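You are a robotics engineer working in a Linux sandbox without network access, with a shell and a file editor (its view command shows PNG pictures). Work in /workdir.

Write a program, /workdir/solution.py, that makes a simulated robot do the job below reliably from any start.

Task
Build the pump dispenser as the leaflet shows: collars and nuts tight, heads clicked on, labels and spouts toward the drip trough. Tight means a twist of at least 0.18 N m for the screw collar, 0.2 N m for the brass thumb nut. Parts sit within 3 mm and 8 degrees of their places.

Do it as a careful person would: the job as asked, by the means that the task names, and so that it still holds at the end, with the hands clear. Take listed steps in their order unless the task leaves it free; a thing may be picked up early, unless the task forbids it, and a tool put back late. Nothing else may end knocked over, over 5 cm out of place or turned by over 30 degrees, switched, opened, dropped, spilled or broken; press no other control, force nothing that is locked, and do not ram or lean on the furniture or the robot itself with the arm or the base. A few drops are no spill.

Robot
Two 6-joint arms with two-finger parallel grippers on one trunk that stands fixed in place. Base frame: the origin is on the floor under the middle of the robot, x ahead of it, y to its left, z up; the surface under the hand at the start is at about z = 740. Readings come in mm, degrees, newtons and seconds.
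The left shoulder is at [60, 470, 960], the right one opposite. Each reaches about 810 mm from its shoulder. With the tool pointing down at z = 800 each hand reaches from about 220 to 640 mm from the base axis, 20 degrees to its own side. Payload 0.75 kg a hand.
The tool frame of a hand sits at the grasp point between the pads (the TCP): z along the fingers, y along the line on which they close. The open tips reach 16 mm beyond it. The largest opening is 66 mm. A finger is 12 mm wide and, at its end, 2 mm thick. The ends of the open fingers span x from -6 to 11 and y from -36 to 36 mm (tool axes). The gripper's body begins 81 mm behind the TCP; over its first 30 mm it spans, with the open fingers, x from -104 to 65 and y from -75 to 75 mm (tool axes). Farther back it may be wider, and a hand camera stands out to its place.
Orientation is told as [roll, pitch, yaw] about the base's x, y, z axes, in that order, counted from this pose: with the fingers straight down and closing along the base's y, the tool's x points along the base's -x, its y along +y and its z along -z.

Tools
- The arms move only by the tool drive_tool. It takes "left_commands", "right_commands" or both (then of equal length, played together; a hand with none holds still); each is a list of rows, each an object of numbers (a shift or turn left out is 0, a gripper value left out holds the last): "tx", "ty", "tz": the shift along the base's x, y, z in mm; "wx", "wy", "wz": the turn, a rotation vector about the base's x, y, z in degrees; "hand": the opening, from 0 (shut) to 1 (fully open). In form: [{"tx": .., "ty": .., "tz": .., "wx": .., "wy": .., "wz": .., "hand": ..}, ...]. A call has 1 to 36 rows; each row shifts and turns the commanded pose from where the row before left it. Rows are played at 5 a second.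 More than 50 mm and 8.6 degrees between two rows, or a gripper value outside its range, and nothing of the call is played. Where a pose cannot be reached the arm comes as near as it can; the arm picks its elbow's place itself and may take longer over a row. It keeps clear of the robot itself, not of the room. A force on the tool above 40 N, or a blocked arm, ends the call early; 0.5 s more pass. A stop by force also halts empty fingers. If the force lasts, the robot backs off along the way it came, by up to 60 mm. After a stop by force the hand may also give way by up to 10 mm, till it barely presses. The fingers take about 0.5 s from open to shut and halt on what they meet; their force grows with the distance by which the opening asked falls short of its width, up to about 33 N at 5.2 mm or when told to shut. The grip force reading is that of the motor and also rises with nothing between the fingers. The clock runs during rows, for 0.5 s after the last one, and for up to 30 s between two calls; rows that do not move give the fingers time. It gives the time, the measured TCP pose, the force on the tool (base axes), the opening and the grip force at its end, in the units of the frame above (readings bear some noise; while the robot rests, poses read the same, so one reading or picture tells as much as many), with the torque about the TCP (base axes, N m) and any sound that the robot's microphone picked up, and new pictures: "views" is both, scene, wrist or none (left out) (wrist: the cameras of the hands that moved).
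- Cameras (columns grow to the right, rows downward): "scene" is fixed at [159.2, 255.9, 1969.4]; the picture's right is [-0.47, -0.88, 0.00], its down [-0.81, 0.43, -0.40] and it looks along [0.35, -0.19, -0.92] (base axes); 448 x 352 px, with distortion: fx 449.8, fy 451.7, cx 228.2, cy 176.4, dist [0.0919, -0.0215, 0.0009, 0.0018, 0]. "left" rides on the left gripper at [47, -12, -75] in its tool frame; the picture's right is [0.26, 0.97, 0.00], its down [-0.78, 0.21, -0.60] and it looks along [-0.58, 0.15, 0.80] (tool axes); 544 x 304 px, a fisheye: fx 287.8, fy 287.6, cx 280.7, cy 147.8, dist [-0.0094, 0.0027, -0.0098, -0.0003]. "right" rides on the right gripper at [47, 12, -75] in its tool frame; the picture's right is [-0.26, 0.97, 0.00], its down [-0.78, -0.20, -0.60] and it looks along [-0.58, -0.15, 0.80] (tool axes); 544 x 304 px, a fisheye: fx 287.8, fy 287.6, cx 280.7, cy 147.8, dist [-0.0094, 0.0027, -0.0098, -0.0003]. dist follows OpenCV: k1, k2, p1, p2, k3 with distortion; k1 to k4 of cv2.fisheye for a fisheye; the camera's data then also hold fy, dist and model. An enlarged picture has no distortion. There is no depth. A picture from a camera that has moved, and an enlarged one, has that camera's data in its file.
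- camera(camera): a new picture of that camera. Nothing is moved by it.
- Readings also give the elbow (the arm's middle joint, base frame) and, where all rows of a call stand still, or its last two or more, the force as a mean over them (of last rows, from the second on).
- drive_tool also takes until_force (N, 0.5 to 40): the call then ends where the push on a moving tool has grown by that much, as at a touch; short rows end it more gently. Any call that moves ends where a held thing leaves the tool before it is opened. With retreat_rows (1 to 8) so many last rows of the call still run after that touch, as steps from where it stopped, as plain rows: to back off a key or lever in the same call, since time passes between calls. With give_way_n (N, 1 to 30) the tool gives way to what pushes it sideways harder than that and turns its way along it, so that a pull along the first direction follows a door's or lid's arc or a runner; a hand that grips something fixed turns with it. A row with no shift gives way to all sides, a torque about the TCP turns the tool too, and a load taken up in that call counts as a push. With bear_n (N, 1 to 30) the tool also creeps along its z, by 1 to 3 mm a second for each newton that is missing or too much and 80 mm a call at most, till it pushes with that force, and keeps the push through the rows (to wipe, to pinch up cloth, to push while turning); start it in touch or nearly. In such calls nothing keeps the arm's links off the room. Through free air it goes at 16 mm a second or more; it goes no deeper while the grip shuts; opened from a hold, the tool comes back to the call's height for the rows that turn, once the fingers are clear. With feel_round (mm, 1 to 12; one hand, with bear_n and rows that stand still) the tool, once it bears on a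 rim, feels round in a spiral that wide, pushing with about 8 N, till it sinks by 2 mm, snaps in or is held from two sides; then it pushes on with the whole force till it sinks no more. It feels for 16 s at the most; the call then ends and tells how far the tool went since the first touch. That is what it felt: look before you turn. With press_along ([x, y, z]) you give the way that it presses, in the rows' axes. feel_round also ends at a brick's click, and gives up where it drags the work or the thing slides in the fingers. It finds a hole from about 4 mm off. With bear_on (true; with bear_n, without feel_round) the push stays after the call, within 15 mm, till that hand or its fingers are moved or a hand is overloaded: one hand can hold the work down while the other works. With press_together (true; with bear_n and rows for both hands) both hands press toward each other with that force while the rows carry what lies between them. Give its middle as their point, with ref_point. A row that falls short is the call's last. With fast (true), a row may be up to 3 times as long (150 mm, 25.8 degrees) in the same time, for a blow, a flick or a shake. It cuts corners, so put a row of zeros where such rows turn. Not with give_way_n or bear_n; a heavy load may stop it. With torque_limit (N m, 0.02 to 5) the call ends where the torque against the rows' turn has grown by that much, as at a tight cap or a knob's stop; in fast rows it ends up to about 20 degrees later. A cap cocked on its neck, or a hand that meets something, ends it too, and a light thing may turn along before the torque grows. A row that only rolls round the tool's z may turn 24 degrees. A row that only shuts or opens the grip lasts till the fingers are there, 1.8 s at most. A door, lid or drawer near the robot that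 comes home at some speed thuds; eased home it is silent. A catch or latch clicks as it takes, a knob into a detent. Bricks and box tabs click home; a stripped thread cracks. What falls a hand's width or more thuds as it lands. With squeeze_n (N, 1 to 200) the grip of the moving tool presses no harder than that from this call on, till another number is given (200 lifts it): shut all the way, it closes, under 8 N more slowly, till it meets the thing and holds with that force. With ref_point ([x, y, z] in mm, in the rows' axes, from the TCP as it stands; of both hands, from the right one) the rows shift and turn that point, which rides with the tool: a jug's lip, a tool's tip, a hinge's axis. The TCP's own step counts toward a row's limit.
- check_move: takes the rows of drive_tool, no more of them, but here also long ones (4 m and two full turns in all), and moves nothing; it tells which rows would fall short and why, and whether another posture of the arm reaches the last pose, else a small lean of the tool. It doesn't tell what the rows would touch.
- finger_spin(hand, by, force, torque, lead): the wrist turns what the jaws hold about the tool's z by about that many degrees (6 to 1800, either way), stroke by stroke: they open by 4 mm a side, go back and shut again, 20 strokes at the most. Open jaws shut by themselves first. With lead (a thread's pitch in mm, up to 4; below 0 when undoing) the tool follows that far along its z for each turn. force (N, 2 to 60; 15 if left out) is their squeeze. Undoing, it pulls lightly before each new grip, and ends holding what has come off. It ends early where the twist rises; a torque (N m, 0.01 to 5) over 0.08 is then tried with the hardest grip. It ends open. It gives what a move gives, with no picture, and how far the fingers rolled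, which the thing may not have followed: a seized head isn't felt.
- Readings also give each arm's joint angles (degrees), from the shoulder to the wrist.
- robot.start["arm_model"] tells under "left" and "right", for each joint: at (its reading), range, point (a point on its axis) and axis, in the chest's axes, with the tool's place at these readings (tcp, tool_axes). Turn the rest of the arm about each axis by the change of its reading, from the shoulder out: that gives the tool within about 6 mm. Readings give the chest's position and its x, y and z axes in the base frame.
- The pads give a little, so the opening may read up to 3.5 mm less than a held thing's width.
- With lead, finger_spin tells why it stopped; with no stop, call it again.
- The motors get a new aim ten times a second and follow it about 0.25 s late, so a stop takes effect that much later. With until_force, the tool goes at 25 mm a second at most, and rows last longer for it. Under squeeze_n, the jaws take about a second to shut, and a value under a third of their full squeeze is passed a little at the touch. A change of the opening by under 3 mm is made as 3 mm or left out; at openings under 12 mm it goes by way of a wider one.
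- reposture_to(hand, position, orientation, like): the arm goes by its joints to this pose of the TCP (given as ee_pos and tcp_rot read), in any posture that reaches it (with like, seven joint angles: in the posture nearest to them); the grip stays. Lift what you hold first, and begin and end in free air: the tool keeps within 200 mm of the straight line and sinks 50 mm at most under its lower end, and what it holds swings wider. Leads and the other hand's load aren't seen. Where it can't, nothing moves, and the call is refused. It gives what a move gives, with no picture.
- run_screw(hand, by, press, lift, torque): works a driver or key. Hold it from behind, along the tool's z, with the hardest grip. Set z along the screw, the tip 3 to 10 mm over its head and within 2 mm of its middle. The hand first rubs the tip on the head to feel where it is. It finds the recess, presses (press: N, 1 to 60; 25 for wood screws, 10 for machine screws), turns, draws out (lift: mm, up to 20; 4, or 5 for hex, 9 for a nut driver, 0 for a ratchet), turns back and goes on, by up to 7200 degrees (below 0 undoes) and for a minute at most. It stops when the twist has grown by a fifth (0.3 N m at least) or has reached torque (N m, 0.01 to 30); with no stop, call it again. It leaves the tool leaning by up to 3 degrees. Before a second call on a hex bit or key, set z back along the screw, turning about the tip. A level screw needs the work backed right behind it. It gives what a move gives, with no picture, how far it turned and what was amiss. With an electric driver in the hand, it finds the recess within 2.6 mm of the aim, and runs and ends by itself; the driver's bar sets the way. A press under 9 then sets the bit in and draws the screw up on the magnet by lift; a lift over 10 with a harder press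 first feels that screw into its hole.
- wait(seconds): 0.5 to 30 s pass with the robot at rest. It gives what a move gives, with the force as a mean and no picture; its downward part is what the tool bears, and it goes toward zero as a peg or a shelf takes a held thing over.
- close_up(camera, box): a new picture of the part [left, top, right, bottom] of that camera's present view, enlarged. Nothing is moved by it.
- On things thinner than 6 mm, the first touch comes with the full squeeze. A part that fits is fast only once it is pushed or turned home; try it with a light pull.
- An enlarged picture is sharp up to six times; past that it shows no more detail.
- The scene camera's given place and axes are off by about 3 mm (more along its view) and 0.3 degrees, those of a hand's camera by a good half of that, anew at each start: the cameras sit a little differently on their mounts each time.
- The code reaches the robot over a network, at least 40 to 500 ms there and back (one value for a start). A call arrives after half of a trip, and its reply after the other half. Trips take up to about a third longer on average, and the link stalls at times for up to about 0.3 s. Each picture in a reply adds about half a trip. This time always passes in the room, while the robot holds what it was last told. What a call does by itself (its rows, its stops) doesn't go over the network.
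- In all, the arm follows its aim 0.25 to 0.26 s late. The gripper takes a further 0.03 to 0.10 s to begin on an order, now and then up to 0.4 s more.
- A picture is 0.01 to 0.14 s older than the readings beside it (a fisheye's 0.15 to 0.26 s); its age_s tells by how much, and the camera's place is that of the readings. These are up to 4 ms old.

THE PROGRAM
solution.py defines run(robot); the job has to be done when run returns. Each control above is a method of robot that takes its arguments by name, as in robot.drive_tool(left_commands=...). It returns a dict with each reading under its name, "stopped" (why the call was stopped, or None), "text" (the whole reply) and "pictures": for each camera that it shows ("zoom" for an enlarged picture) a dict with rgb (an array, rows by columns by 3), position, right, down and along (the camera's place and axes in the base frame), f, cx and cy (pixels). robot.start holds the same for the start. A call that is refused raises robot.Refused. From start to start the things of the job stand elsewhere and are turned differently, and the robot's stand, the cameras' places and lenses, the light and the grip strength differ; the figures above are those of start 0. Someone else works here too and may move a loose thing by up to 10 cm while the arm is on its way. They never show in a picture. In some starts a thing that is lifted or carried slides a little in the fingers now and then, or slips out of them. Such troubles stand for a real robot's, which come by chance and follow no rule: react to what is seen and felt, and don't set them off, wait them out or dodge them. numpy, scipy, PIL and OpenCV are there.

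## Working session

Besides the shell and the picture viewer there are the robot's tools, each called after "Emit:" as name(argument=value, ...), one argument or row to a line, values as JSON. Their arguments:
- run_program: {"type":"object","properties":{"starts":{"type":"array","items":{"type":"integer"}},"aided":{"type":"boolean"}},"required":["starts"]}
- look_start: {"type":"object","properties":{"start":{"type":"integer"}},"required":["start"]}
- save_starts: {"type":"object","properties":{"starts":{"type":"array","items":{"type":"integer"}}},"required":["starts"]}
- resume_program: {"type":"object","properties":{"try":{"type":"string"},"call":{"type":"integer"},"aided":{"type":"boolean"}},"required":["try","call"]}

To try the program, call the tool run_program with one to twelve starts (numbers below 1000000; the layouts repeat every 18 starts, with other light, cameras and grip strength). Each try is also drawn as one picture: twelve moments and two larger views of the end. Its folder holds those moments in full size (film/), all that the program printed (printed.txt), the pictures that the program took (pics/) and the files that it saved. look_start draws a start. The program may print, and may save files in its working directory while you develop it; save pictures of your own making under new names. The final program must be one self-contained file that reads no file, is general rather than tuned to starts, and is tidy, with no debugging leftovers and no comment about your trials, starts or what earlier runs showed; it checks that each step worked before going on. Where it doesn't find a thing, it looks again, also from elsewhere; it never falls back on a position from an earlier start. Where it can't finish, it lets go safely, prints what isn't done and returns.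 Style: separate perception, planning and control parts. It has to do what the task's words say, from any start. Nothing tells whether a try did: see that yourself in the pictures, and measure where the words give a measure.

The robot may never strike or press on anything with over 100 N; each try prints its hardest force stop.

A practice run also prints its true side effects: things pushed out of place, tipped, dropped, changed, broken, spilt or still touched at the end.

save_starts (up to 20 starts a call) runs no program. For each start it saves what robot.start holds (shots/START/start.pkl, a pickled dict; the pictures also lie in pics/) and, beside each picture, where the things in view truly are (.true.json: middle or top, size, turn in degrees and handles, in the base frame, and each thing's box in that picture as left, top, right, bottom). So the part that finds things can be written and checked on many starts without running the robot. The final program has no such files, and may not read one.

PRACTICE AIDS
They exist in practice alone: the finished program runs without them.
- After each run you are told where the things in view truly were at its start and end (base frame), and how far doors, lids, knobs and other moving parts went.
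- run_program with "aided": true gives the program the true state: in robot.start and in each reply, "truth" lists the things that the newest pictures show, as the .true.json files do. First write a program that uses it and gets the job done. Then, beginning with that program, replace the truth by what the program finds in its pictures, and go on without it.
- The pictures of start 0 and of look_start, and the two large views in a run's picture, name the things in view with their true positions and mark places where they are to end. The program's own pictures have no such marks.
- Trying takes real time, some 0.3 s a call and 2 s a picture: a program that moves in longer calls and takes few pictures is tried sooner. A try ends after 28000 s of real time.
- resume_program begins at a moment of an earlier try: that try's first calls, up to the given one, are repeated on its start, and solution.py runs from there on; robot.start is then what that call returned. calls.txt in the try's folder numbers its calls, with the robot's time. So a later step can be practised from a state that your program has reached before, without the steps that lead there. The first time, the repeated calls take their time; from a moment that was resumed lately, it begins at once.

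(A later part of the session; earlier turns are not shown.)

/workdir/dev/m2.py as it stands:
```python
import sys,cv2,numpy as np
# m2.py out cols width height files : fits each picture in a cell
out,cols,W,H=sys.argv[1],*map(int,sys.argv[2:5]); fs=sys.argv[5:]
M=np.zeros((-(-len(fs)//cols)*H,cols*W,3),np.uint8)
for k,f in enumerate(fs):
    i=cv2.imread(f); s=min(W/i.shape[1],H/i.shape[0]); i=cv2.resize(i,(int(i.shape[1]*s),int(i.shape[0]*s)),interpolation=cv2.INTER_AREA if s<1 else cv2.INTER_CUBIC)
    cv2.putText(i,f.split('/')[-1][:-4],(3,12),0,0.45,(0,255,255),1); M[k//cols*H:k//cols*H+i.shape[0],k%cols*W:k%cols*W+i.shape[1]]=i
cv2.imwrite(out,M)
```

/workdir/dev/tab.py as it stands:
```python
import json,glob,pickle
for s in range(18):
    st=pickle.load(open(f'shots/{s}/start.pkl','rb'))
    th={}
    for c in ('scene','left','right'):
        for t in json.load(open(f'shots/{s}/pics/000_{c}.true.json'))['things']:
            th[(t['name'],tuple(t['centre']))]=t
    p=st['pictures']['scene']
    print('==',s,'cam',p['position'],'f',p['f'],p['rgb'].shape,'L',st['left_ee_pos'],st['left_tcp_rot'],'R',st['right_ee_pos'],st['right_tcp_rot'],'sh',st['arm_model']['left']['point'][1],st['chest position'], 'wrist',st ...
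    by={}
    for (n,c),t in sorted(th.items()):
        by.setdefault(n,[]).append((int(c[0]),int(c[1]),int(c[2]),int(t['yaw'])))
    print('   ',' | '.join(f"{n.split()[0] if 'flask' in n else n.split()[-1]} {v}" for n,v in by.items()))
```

View /workdir/start0/pics/000_scene.png

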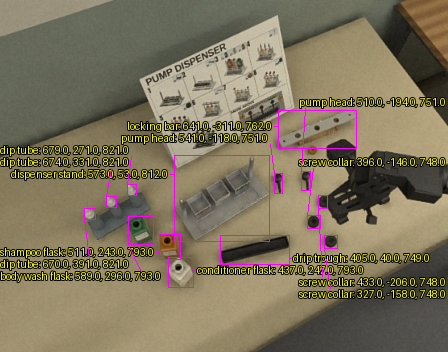

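```bash
cd /workdir && python dev/tab.py; cat dev/fing2.py dev/t2.py dev/jerr.py dev/kreg.py dev/dims.txt; ls keep/* view | head -200
```

```text
== 0 cam [ 159.2  255.9 1969.4] f 449.8 (352, 448, 3) L [319.7, 722.9, 1022.1] [-1.1, 1.2, 0.2] R [325.9, -136.6, 1041.7] [-0.9, 0.8, 0.3] sh [60.0, 470.0, 0.0] [0.0, -0.0, 959.8] wrist (304, 544, 3) 287.8
    body [(589, 296, 793, -93)] | nut [(358, -360, 747, -124)] | conditioner [(437, 247, 793, -67)] | tube [(670, 391, 821, -85), (674, 331, 821, -85), (679, 271, 821, -85)] | stand [(573, 53, 812, -85)] | trough [(405, 40, 749, -104)] | bar [(641, -311, 762, -94)] | head [(423, -276, 751, -108), (510, -194, 751, -115), (541, -118, 751, -113)] | collar [(327, -158, 748, -59), (396, -146, 748, -64), (433, -206, 748, -99)] | shampoo [(511, 243, 793, -111)]
== 1 cam [ 269.5   22.  1882.1] f 330.6 (352, 448, 3) L [387.1, 153.7, 968.4] [1.0, 1.0, -0.3] R [326.5, -134.2, 1041.8] [-0.9, 0.8, 0.4] sh [60.0, 470.0, 0.0] [-0.1, -0.0, 960.1] wrist (304, 544, 3) 287.8
    body [(452, 335, 793, -56)] | nut [(449, -402, 747, -91)] | conditioner [(360, 314, 793, -118)] | tube [(559, 375, 821, -54), (594, 326, 821, -54), (629, 278, 821, -54)] | stand [(597, 42, 812, -108)] | trough [(402, -23, 749, -66)] | bar [(604, -308, 762, -80)] | head [(477, -285, 751, -87), (508, -144, 751, -104), (512, -195, 751, -95)] | collar [(306, -71, 748, -103), (343, -187, 748, -125), (440, -210, 748, -118)] | shampoo [(337, 184, 793, -103)]
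== 2 cam [ 281.9 -784.7 1901.3] f 448.8 (352, 448, 3) L [390.0, 241.0, 1023.3] [0.7, 1.0, -0.1] R [338.5, -99.4, 1041.1] [-1.0, 0.8, 0.2] sh [60.0, 470.0, 0.0] [0.2, -0.0, 960.1] wrist (304, 544, 3) 287.8
    body [(386, 490, 793, -52)] | nut [(419, -253, 747, -47)] | conditioner [(333, 358, 793, -67)] | tube [(646, 431, 821, -89), (647, 371, 821, -89), (648, 311, 821, -89)] | stand [(519, 119, 812, -85)] | trough [(387, 90, 749, -62)] | bar [(637, -196, 762, -76)] | head [(481, -164, 751, -87), (482, -94, 751, -93), (551, -210, 751, -80)] | collar [(400, -96, 748, -71), (413, -165, 748, -80), (487, -212, 748, -85)] | shampoo [(548, 372, 793, -76)]
== 3 cam [ 283.1  308.  1826.3] f 404.6 (352, 448, 3) L [442.1, 332.6, 1041.7] [0.5, 1.2, 0.0] R [336.2, -103.6, 1018.8] [-1.1, 0.8, 0.2] sh [60.0, 470.0, 0.0] [-0.2, -0.0, 959.9] wrist (304, 544, 3) 287.8
    body [(519, 458, 793, -75)] | nut [(533, -282, 747, -128)] | conditioner [(383, 288, 793, -114)] | tube [(660, 425, 821, -84), (666, 365, 821, -84), (672, 305, 821, -84)] | stand [(586, 109, 812, -91)] | trough [(419, 79, 749, -120)] | bar [(599, -230, 762, -96)] | head [(455, -212, 751, -78), (473, -137, 751, -134), (557, -68, 751, -95)] | collar [(375, -65, 748, -100), (388, -184, 748, -125), (427, -58, 748, -101)] | shampoo [(476, 312, 793, -67)]
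== 4 cam [ 154.9  299.9 2166.8] f 465.7 (352, 448, 3) L [328.3, 131.9, 1032.2] [1.0, 0.8, -0.2] R [330.6, -122.4, 1013.6] [-1.0, 0.8, 0.3] sh [60.0, 470.0, 0.0] [0.1, -0.0, 959.8] wrist (304, 544, 3) 287.8
    body [(336, 383, 793, -79)] | nut [(450, -362, 747, -94)] | conditioner [(564, 234, 793, -72)] | tube [(568, 313, 821, -103), (582, 372, 821, -103), (596, 430, 821, -103)] | stand [(580, 42, 812, -122)] | trough [(393, 44, 749, -84)] | bar [(602, -252, 762, -82)] | head [(473, -209, 751, -104), (513, -309, 751, -106), (519, -137, 751, -95)] | collar [(329, -241, 748, -73), (376, -132, 748, -83), (445, -146, 748, -71)] | shampoo [(374, 191, 793, -100)]
== 5 cam [  81.    24.8 1795. ] f 388.0 (352, 448, 3) L [376.2, 181.0, 969.1] [0.9, 0.9, -0.2] R [381.1, -168.3, 968.8] [-0.9, 0.8, 0.2] sh [60.0, 470.0, 0.0] [0.0, 0.1, 960.0] wrist (304, 544, 3) 287.8
    body [(348, 332, 793, -83)] | nut [(324, -294, 747, -79)] | conditioner [(339, 258, 793, -97)] | tube [(646, 215, 821, -90), (646, 275, 821, -90), (647, 155, 821, -90)] | stand [(520, 39, 812, -94)] | trough [(404, 86, 749, -93)] | bar [(608, -258, 762, -82)] | head [(513, -322, 751, -103), (523, -167, 751, -58), (635, -62, 751, -99)] | collar [(345, -108, 748, -69), (383, -191, 748, -83), (437, -199, 748, -89)] | shampoo [(478, 259, 793, -94)]
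== 6 cam [ 227.8 -216.1 1814.3] f 321.8 (352, 448, 3) L [320.5, 150.0, 1021.3] [0.9, 0.8, -0.1] R [328.4, -129.0, 1036.7] [-1.0, 0.9, 0.2] sh [60.0, 470.0, 0.0] [-0.1, -0.1, 960.0] wrist (304, 544, 3) 287.8
    body [(459, 393, 793, -127)] | nut [(421, -344, 747, -82)] | conditioner [(469, 299, 793, -62)] | tube [(567, 393, 821, -73), (584, 335, 821, -73), (601, 278, 821, -73)] | stand [(575, 65, 812, -82)] | trough [(431, 36, 749, -104)] | bar [(617, -270, 762, -87)] | head [(455, -280, 751, -85), (525, -218, 751, -87), (570, -110, 751, -102)] | collar [(356, -204, 748, -108), (390, -129, 748, -72), (458, -164, 748, -66)] | shampoo [(429, 203, 793, -81)]
== 7 cam [ 283.2  100.8 1855.3] f 409.9 (352, 448, 3) L [342.2, 89.1, 1017.6] [1.1, 0.8, -0.3] R [391.5, -255.7, 1012.9] [-0.6, 1.1, 0.1] sh [60.0, 470.0, 0.0] [-0.0, -0.1, 960.0] wrist (304, 544, 3) 287.8
    body [(432, 302, 793, -74)] | nut [(329, -380, 747, -84)] | conditioner [(523, 93, 793, -78)] | tube [(638, 121, 821, -95), (642, 180, 821, -95), (647, 240, 821, -95)] | stand [(605, -96, 812, -104)] | trough [(431, -25, 749, -80)] | bar [(629, -406, 762, -89)] | head [(484, -406, 751, -79), (491, -267, 751, -72), (509, -331, 751, -64)] | collar [(345, -309, 748, -84), (392, -246, 748, -60), (429, -336, 748, -80)] | shampoo [(428, 123, 793, -94)]
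== 8 cam [ 134.8  352.3 2103.8] f 465.7 (352, 448, 3) L [315.8, 160.2, 1048.3] [1.1, 0.9, -0.2] R [330.9, -120.4, 1016.4] [-1.0, 0.9, 0.3] sh [60.0, 470.0, 0.0] [-0.0, -0.0, 960.1] wrist (304, 544, 3) 287.8
    body [(446, 384, 793, -57)] | nut [(340, -318, 747, -119)] | conditioner [(442, 251, 793, -109)] | tube [(624, 246, 821, -100), (635, 305, 821, -100), (646, 364, 821, -100)] | stand [(602, 42, 812, -90)] | trough [(418, -40, 749, -82)] | bar [(648, -243, 762, -72)] | head [(501, -259, 751, -116), (523, -320, 751, -92), (542, -131, 751, -119)] | collar [(360, -205, 748, -123), (474, -190, 748, -77), (496, -372, 748, -67)] | shampoo [(448, 170, 793, -61)]
== 9 cam [  90.5  440.1 2143.8] f 465.7 (352, 448, 3) L [340.2, 243.7, 1041.1] [0.8, 1.0, -0.1] R [334.1, -113.0, 1038.9] [-1.1, 0.9, 0.3] sh [60.0, 470.0, 0.0] [0.0, 0.1, 960.0] wrist (304, 544, 3) 287.8
    body [(332, 439, 793, -79)] | nut [(578, -329, 747, -74)] | conditioner [(443, 349, 793, -111)] | tube [(600, 370, 821, -118), (629, 423, 821, -118), (657, 476, 821, -118)] | stand [(582, 130, 812, -67)] | trough [(382, 137, 749, -73)] | bar [(630, -169, 762, -97)] | head [(437, -49, 751, -62), (488, -241, 751, -124), (540, -144, 751, -68)] | collar [(362, -54, 748, -98), (423, -179, 748, -59), (447, -113, 748, -117)] | shampoo [(349, 281, 793, -77)]
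== 10 cam [ 261.4 -140.7 1851.5] f 348.9 (352, 448, 3) L [315.1, 160.6, 1042.8] [1.0, 0.7, -0.3] R [344.4, -70.0, 1019.0] [-1.1, 0.8, 0.4] sh [60.0, 470.0, 0.0] [0.1, 0.0, 960.1] wrist (304, 544, 3) 287.8
    body [(452, 372, 793, -101)] | nut [(437, -313, 747, -57)] | conditioner [(348, 287, 793, -89)] | tube [(569, 437, 821, -70), (589, 381, 821, -70), (609, 324, 821, -70)] | stand [(596, 97, 812, -105)] | trough [(413, 89, 749, -82)] | bar [(683, -215, 762, -79)] | head [(463, -69, 751, -76), (569, -98, 751, -105), (579, -184, 751, -48)] | collar [(389, -48, 748, -110), (426, -161, 748, -114), (493, -273, 748, -84)] | shampoo [(333, 155, 793, -57)]
== 11 cam [ 243.1 -293.7 1800. ] f 363.6 (352, 448, 3) L [361.4, 208.9, 997.8] [0.8, 0.9, -0.2] R [341.0, -88.4, 1037.7] [-1.0, 0.8, 0.4] sh [60.0, 470.0, 0.0] [0.1, -0.0, 959.9] wrist (304, 544, 3) 287.8
    body [(451, 304, 793, -85)] | nut [(336, -213, 747, -127)] | conditioner [(533, 328, 793, -61)] | tube [(617, 388, 821, -88), (619, 328, 821, -88), (621, 268, 821, -88)] | stand [(601, 86, 812, -106)] | trough [(420, 97, 749, -92)] | bar [(648, -272, 762, -65)] | head [(462, -121, 751, -89), (484, -170, 751, -96), (589, -101, 751, -90)] | collar [(372, -123, 748, -60), (457, -223, 748, -127), (472, -71, 748, -74)] | shampoo [(341, 160, 793, -118)]
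== 12 cam [ 254.1  185.  1872.2] f 447.5 (352, 448, 3) L [263.7, 120.2, 1078.2] [1.0, 0.6, -0.3] R [316.3, -157.9, 1085.3] [-1.0, 0.8, 0.2] sh [60.0, 470.0, 0.0] [0.1, -0.1, 960.0] wrist (304, 544, 3) 287.8
    body [(490, 296, 793, -94)] | nut [(396, -359, 747, -127)] | conditioner [(515, 229, 793, -116)] | tube [(600, 269, 821, -120), (630, 321, 821, -120), (660, 373, 821, -120)] | stand [(588, 26, 812, -67)] | trough [(432, 11, 749, -101)] | bar [(695, -278, 762, -103)] | head [(451, -192, 751, -62), (531, -148, 751, -109), (555, -308, 751, -85)] | collar [(300, -76, 748, -113), (355, -189, 748, -124), (387, -130, 748, -86)] | shampoo [(383, 222, 793, -64)]
== 13 cam [ 190.5 -802.5 1381. ] f 360.6 (352, 448, 3) L [312.3, 167.2, 1082.6] [1.0, 0.9, -0.1] R [365.5, -201.1, 1023.8] [-0.7, 0.9, 0.3] sh [60.0, 470.0, 0.0] [0.0, -0.0, 960.1] wrist (304, 544, 3) 287.8
    body [(454, 327, 793, -97)] | nut [(527, -416, 747, -119)] | conditioner [(594, 311, 793, -81)] | tube [(685, 227, 821, -104), (699, 285, 821, -104), (713, 344, 821, -104)] | stand [(572, 29, 812, -93)] | trough [(431, 65, 749, -97)] | bar [(644, -318, 762, -90)] | head [(433, -291, 751, -73), (560, -192, 751, -88), (579, -145, 751, -86)] | collar [(333, -133, 748, -123), (340, -281, 748, -64), (455, -112, 748, -82)] | shampoo [(435, 235, 793, -69)]
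== 14 cam [-218.8 -898.4 2178.2] f 465.7 (352, 448, 3) L [335.0, 251.9, 1065.0] [0.8, 0.9, -0.1] R [350.3, -10.8, 966.2] [-1.3, 0.9, 0.5] sh [60.0, 470.0, 0.0] [0.1, -0.2, 960.1] wrist (304, 544, 3) 287.8
    body [(418, 408, 793, -75)] | nut [(391, -212, 747, -82)] | conditioner [(402, 339, 793, -96)] | tube [(565, 463, 821, -68), (588, 407, 821, -68), (611, 352, 821, -68)] | stand [(604, 134, 812, -117)] | trough [(457, 246, 749, -93)] | bar [(619, -192, 762, -77)] | head [(414, -25, 751, -83), (522, -58, 751, -94), (523, -142, 751, -64)] | collar [(316, 55, 748, -73), (349, -156, 748, -102), (406, -94, 748, -63)] | shampoo [(337, 256, 793, -85)]
== 15 cam [ 128.8 1164.3 1598.7] f 465.7 (352, 448, 3) L [335.6, 250.0, 1037.5] [0.7, 0.8, -0.1] R [279.6, -68.9, 1056.3] [-1.0, 0.7, 0.4] sh [60.0, 470.0, 0.0] [0.1, 0.0, 960.0] wrist (304, 544, 3) 287.8
    body [(400, 429, 793, -85)] | nut [(580, -323, 747, -115)] | conditioner [(431, 319, 793, -101)] | tube [(541, 261, 821, -98), (550, 320, 821, -98), (558, 380, 821, -98)] | stand [(580, 83, 812, -90)] | trough [(462, 54, 749, -106)] | bar [(714, -240, 762, -67)] | head [(435, -146, 751, -63), (526, -157, 751, -81), (572, -216, 751, -77)] | collar [(330, -43, 748, -84), (362, -136, 748, -110), (434, -264, 748, -119)] | shampoo [(381, 250, 793, -71)]
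== 16 cam [ 103.8  288.9 1823.6] f 404.7 (352, 448, 3) L [362.4, 208.0, 1012.7] [0.7, 0.9, -0.2] R [341.9, -81.1, 967.6] [-1.1, 0.8, 0.4] sh [60.0, 470.0, 0.0] [-0.0, 0.1, 960.1] wrist (304, 544, 3) 287.8
    body [(458, 456, 793, -49)] | nut [(340, -262, 747, -110)] | conditioner [(524, 310, 793, -106)] | tube [(630, 313, 821, -97), (637, 372, 821, -97), (644, 432, 821, -97)] | stand [(534, 94, 812, -93)] | trough [(395, 141, 749, -87)] | bar [(629, -240, 762, -96)] | head [(412, -7, 751, -66), (435, -229, 751, -87), (510, -107, 751, -68)] | collar [(343, -78, 748, -56), (434, -119, 748, -66), (544, -280, 748, -125)] | shampoo [(334, 169, 793, -79)]
== 17 cam [ 239.9   91.6 1880.2] f 362.5 (352, 448, 3) L [373.0, 187.7, 1007.4] [0.9, 0.9, -0.3] R [273.6, -92.5, 1060.7] [-1.1, 0.7, 0.3] sh [60.0, 470.0, 0.0] [-0.0, -0.0, 959.9] wrist (304, 544, 3) 287.8
    body [(424, 420, 793, -62)] | nut [(458, -325, 747, -83)] | conditioner [(432, 307, 793, -70)] | tube [(512, 450, 821, -56), (545, 400, 821, -56), (578, 350, 821, -56)] | stand [(538, 56, 812, -96)] | trough [(410, 48, 749, -84)] | bar [(637, -233, 762, -68)] | head [(503, -135, 751, -84), (527, -283, 751, -89), (529, -185, 751, -85)] | collar [(368, -119, 748, -103), (430, -148, 748, -51), (449, -225, 748, -99)] | shampoo [(381, 220, 793, -126)]
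exec(open('/workdir/dev/geo.py').read())
DOWN=np.diag([-1.,1.,-1.])
def tool(r,h): return pose_of(r[h+'_ee_pos'],Rotation.from_euler('xyz',r[h+'_tcp_rot'],degrees=True).as_matrix()@DOWN)
def fshape(w):
    s=Shape()
    for i in(-1,1):
        f=lambda x,y,z:np.array((x,i*(y+w/2),z))
        near,far,fb,ob=f(10.1,-.2,14.5),f(.1,-.3,14.6),f(-28.2,7.4,-70),f(26.2,39.7,-70); no=f(10.1,.8,14.5)
        s.line(near,far); s.line(near,far); s.line(far,far+(fb-far)*.55); s.line(no,no+(ob-no)*.45)
    return s
offs={'left':[],'right':[]}
for st in range(18):
    S=pickle.load(open(f'shots/{st}/start.pkl','rb')); o=[]
    for h in('left','right'):
        v=View(S['pictures'][h]); M=inverse(tool(S,h))@v.pose
        m=match(v,M,[(fshape(66),np.eye(4))],np.zeros(3),np.diag([3,3,3,.05,.05,.05])**2,[[6,0,0,0,0,0],[0,6,0,0,0,0]],[np.r_[0,0,z,0,0,0] for z in(-4,-2,0,2,4)])
        true=inverse(m.motion)@M; offs[h].append(np.r_[M[:3,3],true[:3,3]]); o+=[M[:3,3],true[:3,3],round(m.quality,2)]
    if st<6: print(st,*o)
for h in offs: print(h,np.mean(offs[h],0),np.std(offs[h],0))
L=pickle.load(open('keep/r007/log.pkl','rb'))
for f,l in zip((1,2,3,5,6,7),L):
    v=load(f'keep/r007/00{f}_left.png'); M=inverse(tool(l[3],'left'))@v.pose
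    m=match(v,M,[(fshape(l[3]['left_width']),np.eye(4))],np.zeros(3),np.diag([3,3,3,.05,.05,.05])**2,[[6,0,0,0,0,0],[0,6,0,0,0,0]],[np.r_[0,0,z,0,0,0] for z in(-4,-2,0,2,4)])
    print(l[3]['left_width'],(inverse(m.motion)@M)[:3,3],m.quality)
exec(open('/workdir/dev/geo.py').read())
G['stand'].update(px=26.5,sx=26.5,ph=38,sh=124,rx=-28.5,t0=24,t1=36)
T=truth(0); B=[(build(k,G[k]),P) for k,P in T]
fs=sorted(glob.glob('keep/r007/*.png')); ims=[]; cams={}
for f in fs:
    n=f.split('/')[-1][:-4]
    if 'scene' in n or 0<int(n[:3])<13: continue
    v=load(f)
    if 'zoom' not in n:
        h=n[4:]; hide(v,MOUNT[h],66); C=v.pose; tcp=(C@inverse(MOUNT[h]))[:3,3]
        Z=np.zeros(3)
        m=match(v,C,B,C[:3,3],np.diag([8,8,8,3,3,3.])**2,[np.r_[Z,8*C[:3,0]],np.r_[Z,8*C[:3,1]]],[np.r_[d*C[:3,2],a*C[:3,2]] for a in(-4,-2,0,2,4) for d in(-8,0,8)],keep=5)
        fix=inverse(m.motion); print(n,tcp.round(),twist_between(C,fix@C,tcp),round(m.quality,2),len(m.seen))
        if n[:3] in('021','031','036','045','054','060'):
            im=draw(v,m.seen,1,m.agreement); im[v.hidden]//=2; im[v.hidden,0]+=60; ims.append(im)
    else: hide(v,MOUNT[h],66)
    cams[f]=(fix@v.pose,v.hidden)
pickle.dump(cams,open('dev/cams.pkl','wb'))
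montage(ims,'view/a.png',3)
import sys; sys.path.insert(0,'dev')
from xl import *
np.set_printoptions(suppress=True,linewidth=200)
L=pickle.load(open(sys.argv[1]+'/log.pkl','rb')); h=sys.argv[2]
st=pickle.load(open('shots/%s/start.pkl'%sys.argv[1].split('start')[-1],'rb'))
p=np.array(st[h+'_ee_pos']); R=rpy2R(st[h+'_tcp_rot'])
for n,name,k,r,t in L:
    if name!='drive_tool' or h+'_commands' not in k: continue
    for row in k.get(h+'_commands',[]):
        p=p+[row.get(a,0) for a in('tx','ty','tz')]; R=Rot.from_rotvec([row.get(a,0) for a in('wx','wy','wz')],degrees=True).as_matrix()@R
    q=q6(r[h+'_joint angles']); qr=ik(h,np.array(r[h+'_ee_pos']),rpy2R(r[h+'_tcp_rot']))
    print(n,'cmd',ik(h,p,R).round(2)[[0,1,2,4]],'err',(q-ik(h,p,R)).round(2),(fk(h,q)[0]-r[h+'_ee_pos']).round(1))
import sys; sys.path.insert(0,'dev')
from xl import *
np.set_printoptions(suppress=True,linewidth=200,precision=3)
def jac(h,q):
    p,R=fk(h,q); J=[]
    for i in range(6):
        p1,R1=fk(h,q+np.eye(6)[i]*.01); J.append(np.r_[(p1-p)/1000,Rot.from_matrix(R1@R.T).as_rotvec()]/np.radians(.01))
    return np.array(J).T
for run in('004_start0','005_start0','006_start2','006_start9'):
    L=pickle.load(open('runs/'+run+'/log.pkl','rb')); h='left'
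    st=pickle.load(open('shots/%s/start.pkl'%run.split('start')[-1],'rb'))
    p=np.array(st[h+'_ee_pos']); R=rpy2R(st[h+'_tcp_rot']); E=[];T=[]
    for n,name,k,r,t in L:
        if name!='drive_tool' or h+'_commands' not in k: continue
        for row in k.get(h+'_commands',[]):
            p=p+[row.get(a,0) for a in('tx','ty','tz')]; R=Rot.from_rotvec([row.get(a,0) for a in('wx','wy','wz')],degrees=True).as_matrix()@R
        q=q6(r[h+'_joint angles'])
        if q[0]>20: E.append(q-ik(h,p,R)); A=np.linalg.inv(jac(h,q).T)[:3,:5]; T.append(np.c_[A*E[-1][:5],A,r[h+'_ft_force']])
    E=np.array(E);T=np.array(T); print(run,len(E))
    T=T.reshape(-1,11); A=T[:,:10]; x=np.linalg.solve(A.T@A+np.eye(10)*.3,A.T@T[:,10]); print(x, (A@x-T[:,10]).std(),T[:,10].std())
    if run=='005_start0': print(E)
0 [ 3.07 -0.74  3.7  -0.18 -0.02 -0.08] 0.6807971353028042
2 [ 2.08 -2.77  6.38 -0.42  0.22  0.08] 0.744804431947481
9 [-0.47 -0.22  6.43  0.1   0.11 -0.04] 0.6977145024538807
stand 26 q 0.75 {'pt': 6.6, 'px': 22.3, 'py': 66.1, 'po': 25.9, 'pi': 23.1, 'ph': 40.2, 'sx': 23.6, 'sy': 112.0, 'sr': 6.4, 'sh': 120.7, 'tr': 2.5, 'th': 142.2, 'rx': -32.5, 'rw': 17.9, 'rl': 96.7, 'rh': 11.6, 'rg': 36.0, 'ty': 22.0, 't0': 27.3, 't1': 39.9, 'hx': 57.0, 're': 2.4}
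flask 39 q 0.79 {'h': 91.7, 'r': 5.2, 'nr': 11.8, 'ni': 9.0, 'ly': 16.7, 'l0': 42.1, 'l1': 82.6, 'w': 22.0}
rack 16 q 0.69 {'hx': 27.9, 'hy': 84.7, 't': 7.3, 'r': 12.9, 'h': 109.3, 'fr': 12.0, 'fh': 110.9, 'br': 6.4, 'bh': 125.5, 'sr': 3.9, 'sh': 148.0}
bar 16 q 0.92 {'hx': 16.1, 't': 8.0, 'y1': 66.0, 'r1': 8.7, 'y2': 111.9, 'r2': 3.4}
trough 9 q 0.89 {'hx': 16.3, 'h': 16.9, 'r': 4.8, 'l': 2.5, 'hy': 95.0}
collar 45 q 0.83 {'r': 16.0, 'h': 17.0}
nut 10 q 0.65 {'r': 12.9, 'h': 15.0, 'hr': 3.3, 'l': 5.1, 't': 14.4, 'br': 6.9}
head 49 q 0.89 {'r': 11.4, 'h': 21.2, 'sz': 18.1, 'sr': 3.8, 'sl': 39.7, 'ez': 10.8, 'el': 46.2}
keep/r003:
000_left.json
000_left.png
000_right.json
000_right.png
000_scene.json
000_scene.png
001_zoom.json
001_zoom.png
002_zoom.json
002_zoom.png
003_zoom.json
003_zoom.png
004_zoom.json
004_zoom.png
005_zoom.json
005_zoom.png
006_zoom.json
006_zoom.png
007_zoom.json
007_zoom.png
008_zoom.json
008_zoom.png
009_zoom.json
009_zoom.png
010_zoom.json
010_zoom.png
011_zoom.json
011_zoom.png

keep/r004:
000_left.json
000_left.png
000_right.json
000_right.png
000_scene.json
000_scene.png
004_left.json
004_left.png
006_left.json
006_left.png
045_left.json
045_left.png
046_left.json
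046_left.png
046_scene.json
046_scene.png
047_zoom.json
047_zoom.png
048_left.json
048_left.png
049_left.json
049_left.png
050_left.json
050_left.png
051_left.json
051_left.png
051_scene.json
051_scene.png
052_left.json
052_left.png
052_scene.json
052_scene.png

keep/r005:
000_left.json
000_left.png
000_right.json
000_right.png
000_scene.json
000_scene.png
005_left.json
005_left.png
006_left.json
006_left.png
006_scene.json
006_scene.png
007_zoom.json
007_zoom.png
008_left.json
008_left.png
008_scene.json
008_scene.png
009_left.json
009_left.png
009_scene.json
009_scene.png
010_left.json
010_left.png
010_scene.json
010_scene.png
011_zoom.json
011_zoom.png

keep/r006_2:
000_left.json
000_left.png
000_right.json
000_right.png
000_scene.json
000_scene.png
001_scene.json
001_scene.png
002_zoom.json
002_zoom.png
003_zoom.json
003_zoom.png
004_zoom.json
004_zoom.png
005_zoom.json
005_zoom.png
006_zoom.json
006_zoom.png
007_zoom.json
007_zoom.png
008_zoom.json
008_zoom.png
009_zoom.json
009_zoom.png
010_zoom.json
010_zoom.png
011_zoom.json
011_zoom.png
012_zoom.json
012_zoom.png
013_zoom.json
013_zoom.png
014_zoom.json
014_zoom.png
015_zoom.json
015_zoom.png
016_zoom.json
016_zoom.png
017_zoom.json
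017_zoom.png
018_left.json
018_left.png
020_left.json
020_left.png
127_left.json
127_left.png
130_left.json
130_left.png
130_scene.json
130_scene.png
132_left.json
132_left.png
132_scene.json
132_scene.png

keep/r006_9:
000_left.json
000_left.png
000_right.json
000_right.png
000_scene.json
000_scene.png
001_scene.json
001_scene.png
002_zoom.json
002_zoom.png
003_zoom.json
003_zoom.png
004_zoom.json
004_zoom.png
005_zoom.json
005_zoom.png
006_zoom.json
006_zoom.png
007_zoom.json
007_zoom.png
008_zoom.json
008_zoom.png
009_zoom.json
009_zoom.png
010_zoom.json
010_zoom.png
011_zoom.json
011_zoom.png
012_zoom.json
012_zoom.png
013_zoom.json
013_zoom.png
015_zoom.json
015_zoom.png
016_zoom.json
016_zoom.png
017_zoom.json
017_zoom.png
018_zoom.json
018_zoom.png
019_left.json
019_left.png
021_left.json
021_left.png
131_left.json
131_left.png
133_left.json
133_left.png
133_scene.json
```

```bash
cd /workdir && python dev/m2.py view/a.png 3 620 440 keep/r003/00[1-9]_zoom.png && python dev/m2.py view/b.png 3 544 304 $(ls keep/r007/*_left.png keep/r007/*_right.png | tail -18) && ls keep/r007/*.png | tr '\n' ' '
```

```text
keep/r007/000_left.png keep/r007/000_right.png keep/r007/000_scene.png keep/r007/001_left.png keep/r007/002_left.png keep/r007/003_left.png keep/r007/005_left.png keep/r007/006_left.png keep/r007/007_left.png keep/r007/009_right.png keep/r007/010_right.png keep/r007/012_right.png keep/r007/013_right.png keep/r007/014_zoom.png keep/r007/015_right.png keep/r007/017_zoom.png keep/r007/019_right.png keep/r007/020_zoom.png keep/r007/021_right.png keep/r007/022_zoom.png keep/r007/025_right.png keep/r007/026_zoom.png keep/r007/027_right.png keep/r007/029_zoom.png keep/r007/031_right.png keep/r007/032_zoom.png keep/r007/033_right.png keep/r007/035_zoom.png keep/r007/036_right.png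 keep/r007/037_zoom.png keep/r007/038_right.png keep/r007/039_zoom.png keep/r007/040_right.png keep/r007/042_zoom.png keep/r007/045_left.png keep/r007/047_zoom.png keep/r007/048_left.png keep/r007/049_zoom.png keep/r007/051_left.png keep/r007/052_zoom.png keep/r007/054_left.png keep/r007/055_zoom.png keep/r007/057_left.png keep/r007/059_zoom.png keep/r007/060_left.png keep/r007/061_zoom.png keep/r007/062_left.png keep/r007/063_zoom.png keep/r007/064_left.png keep/r007/066_zoom.png 
```

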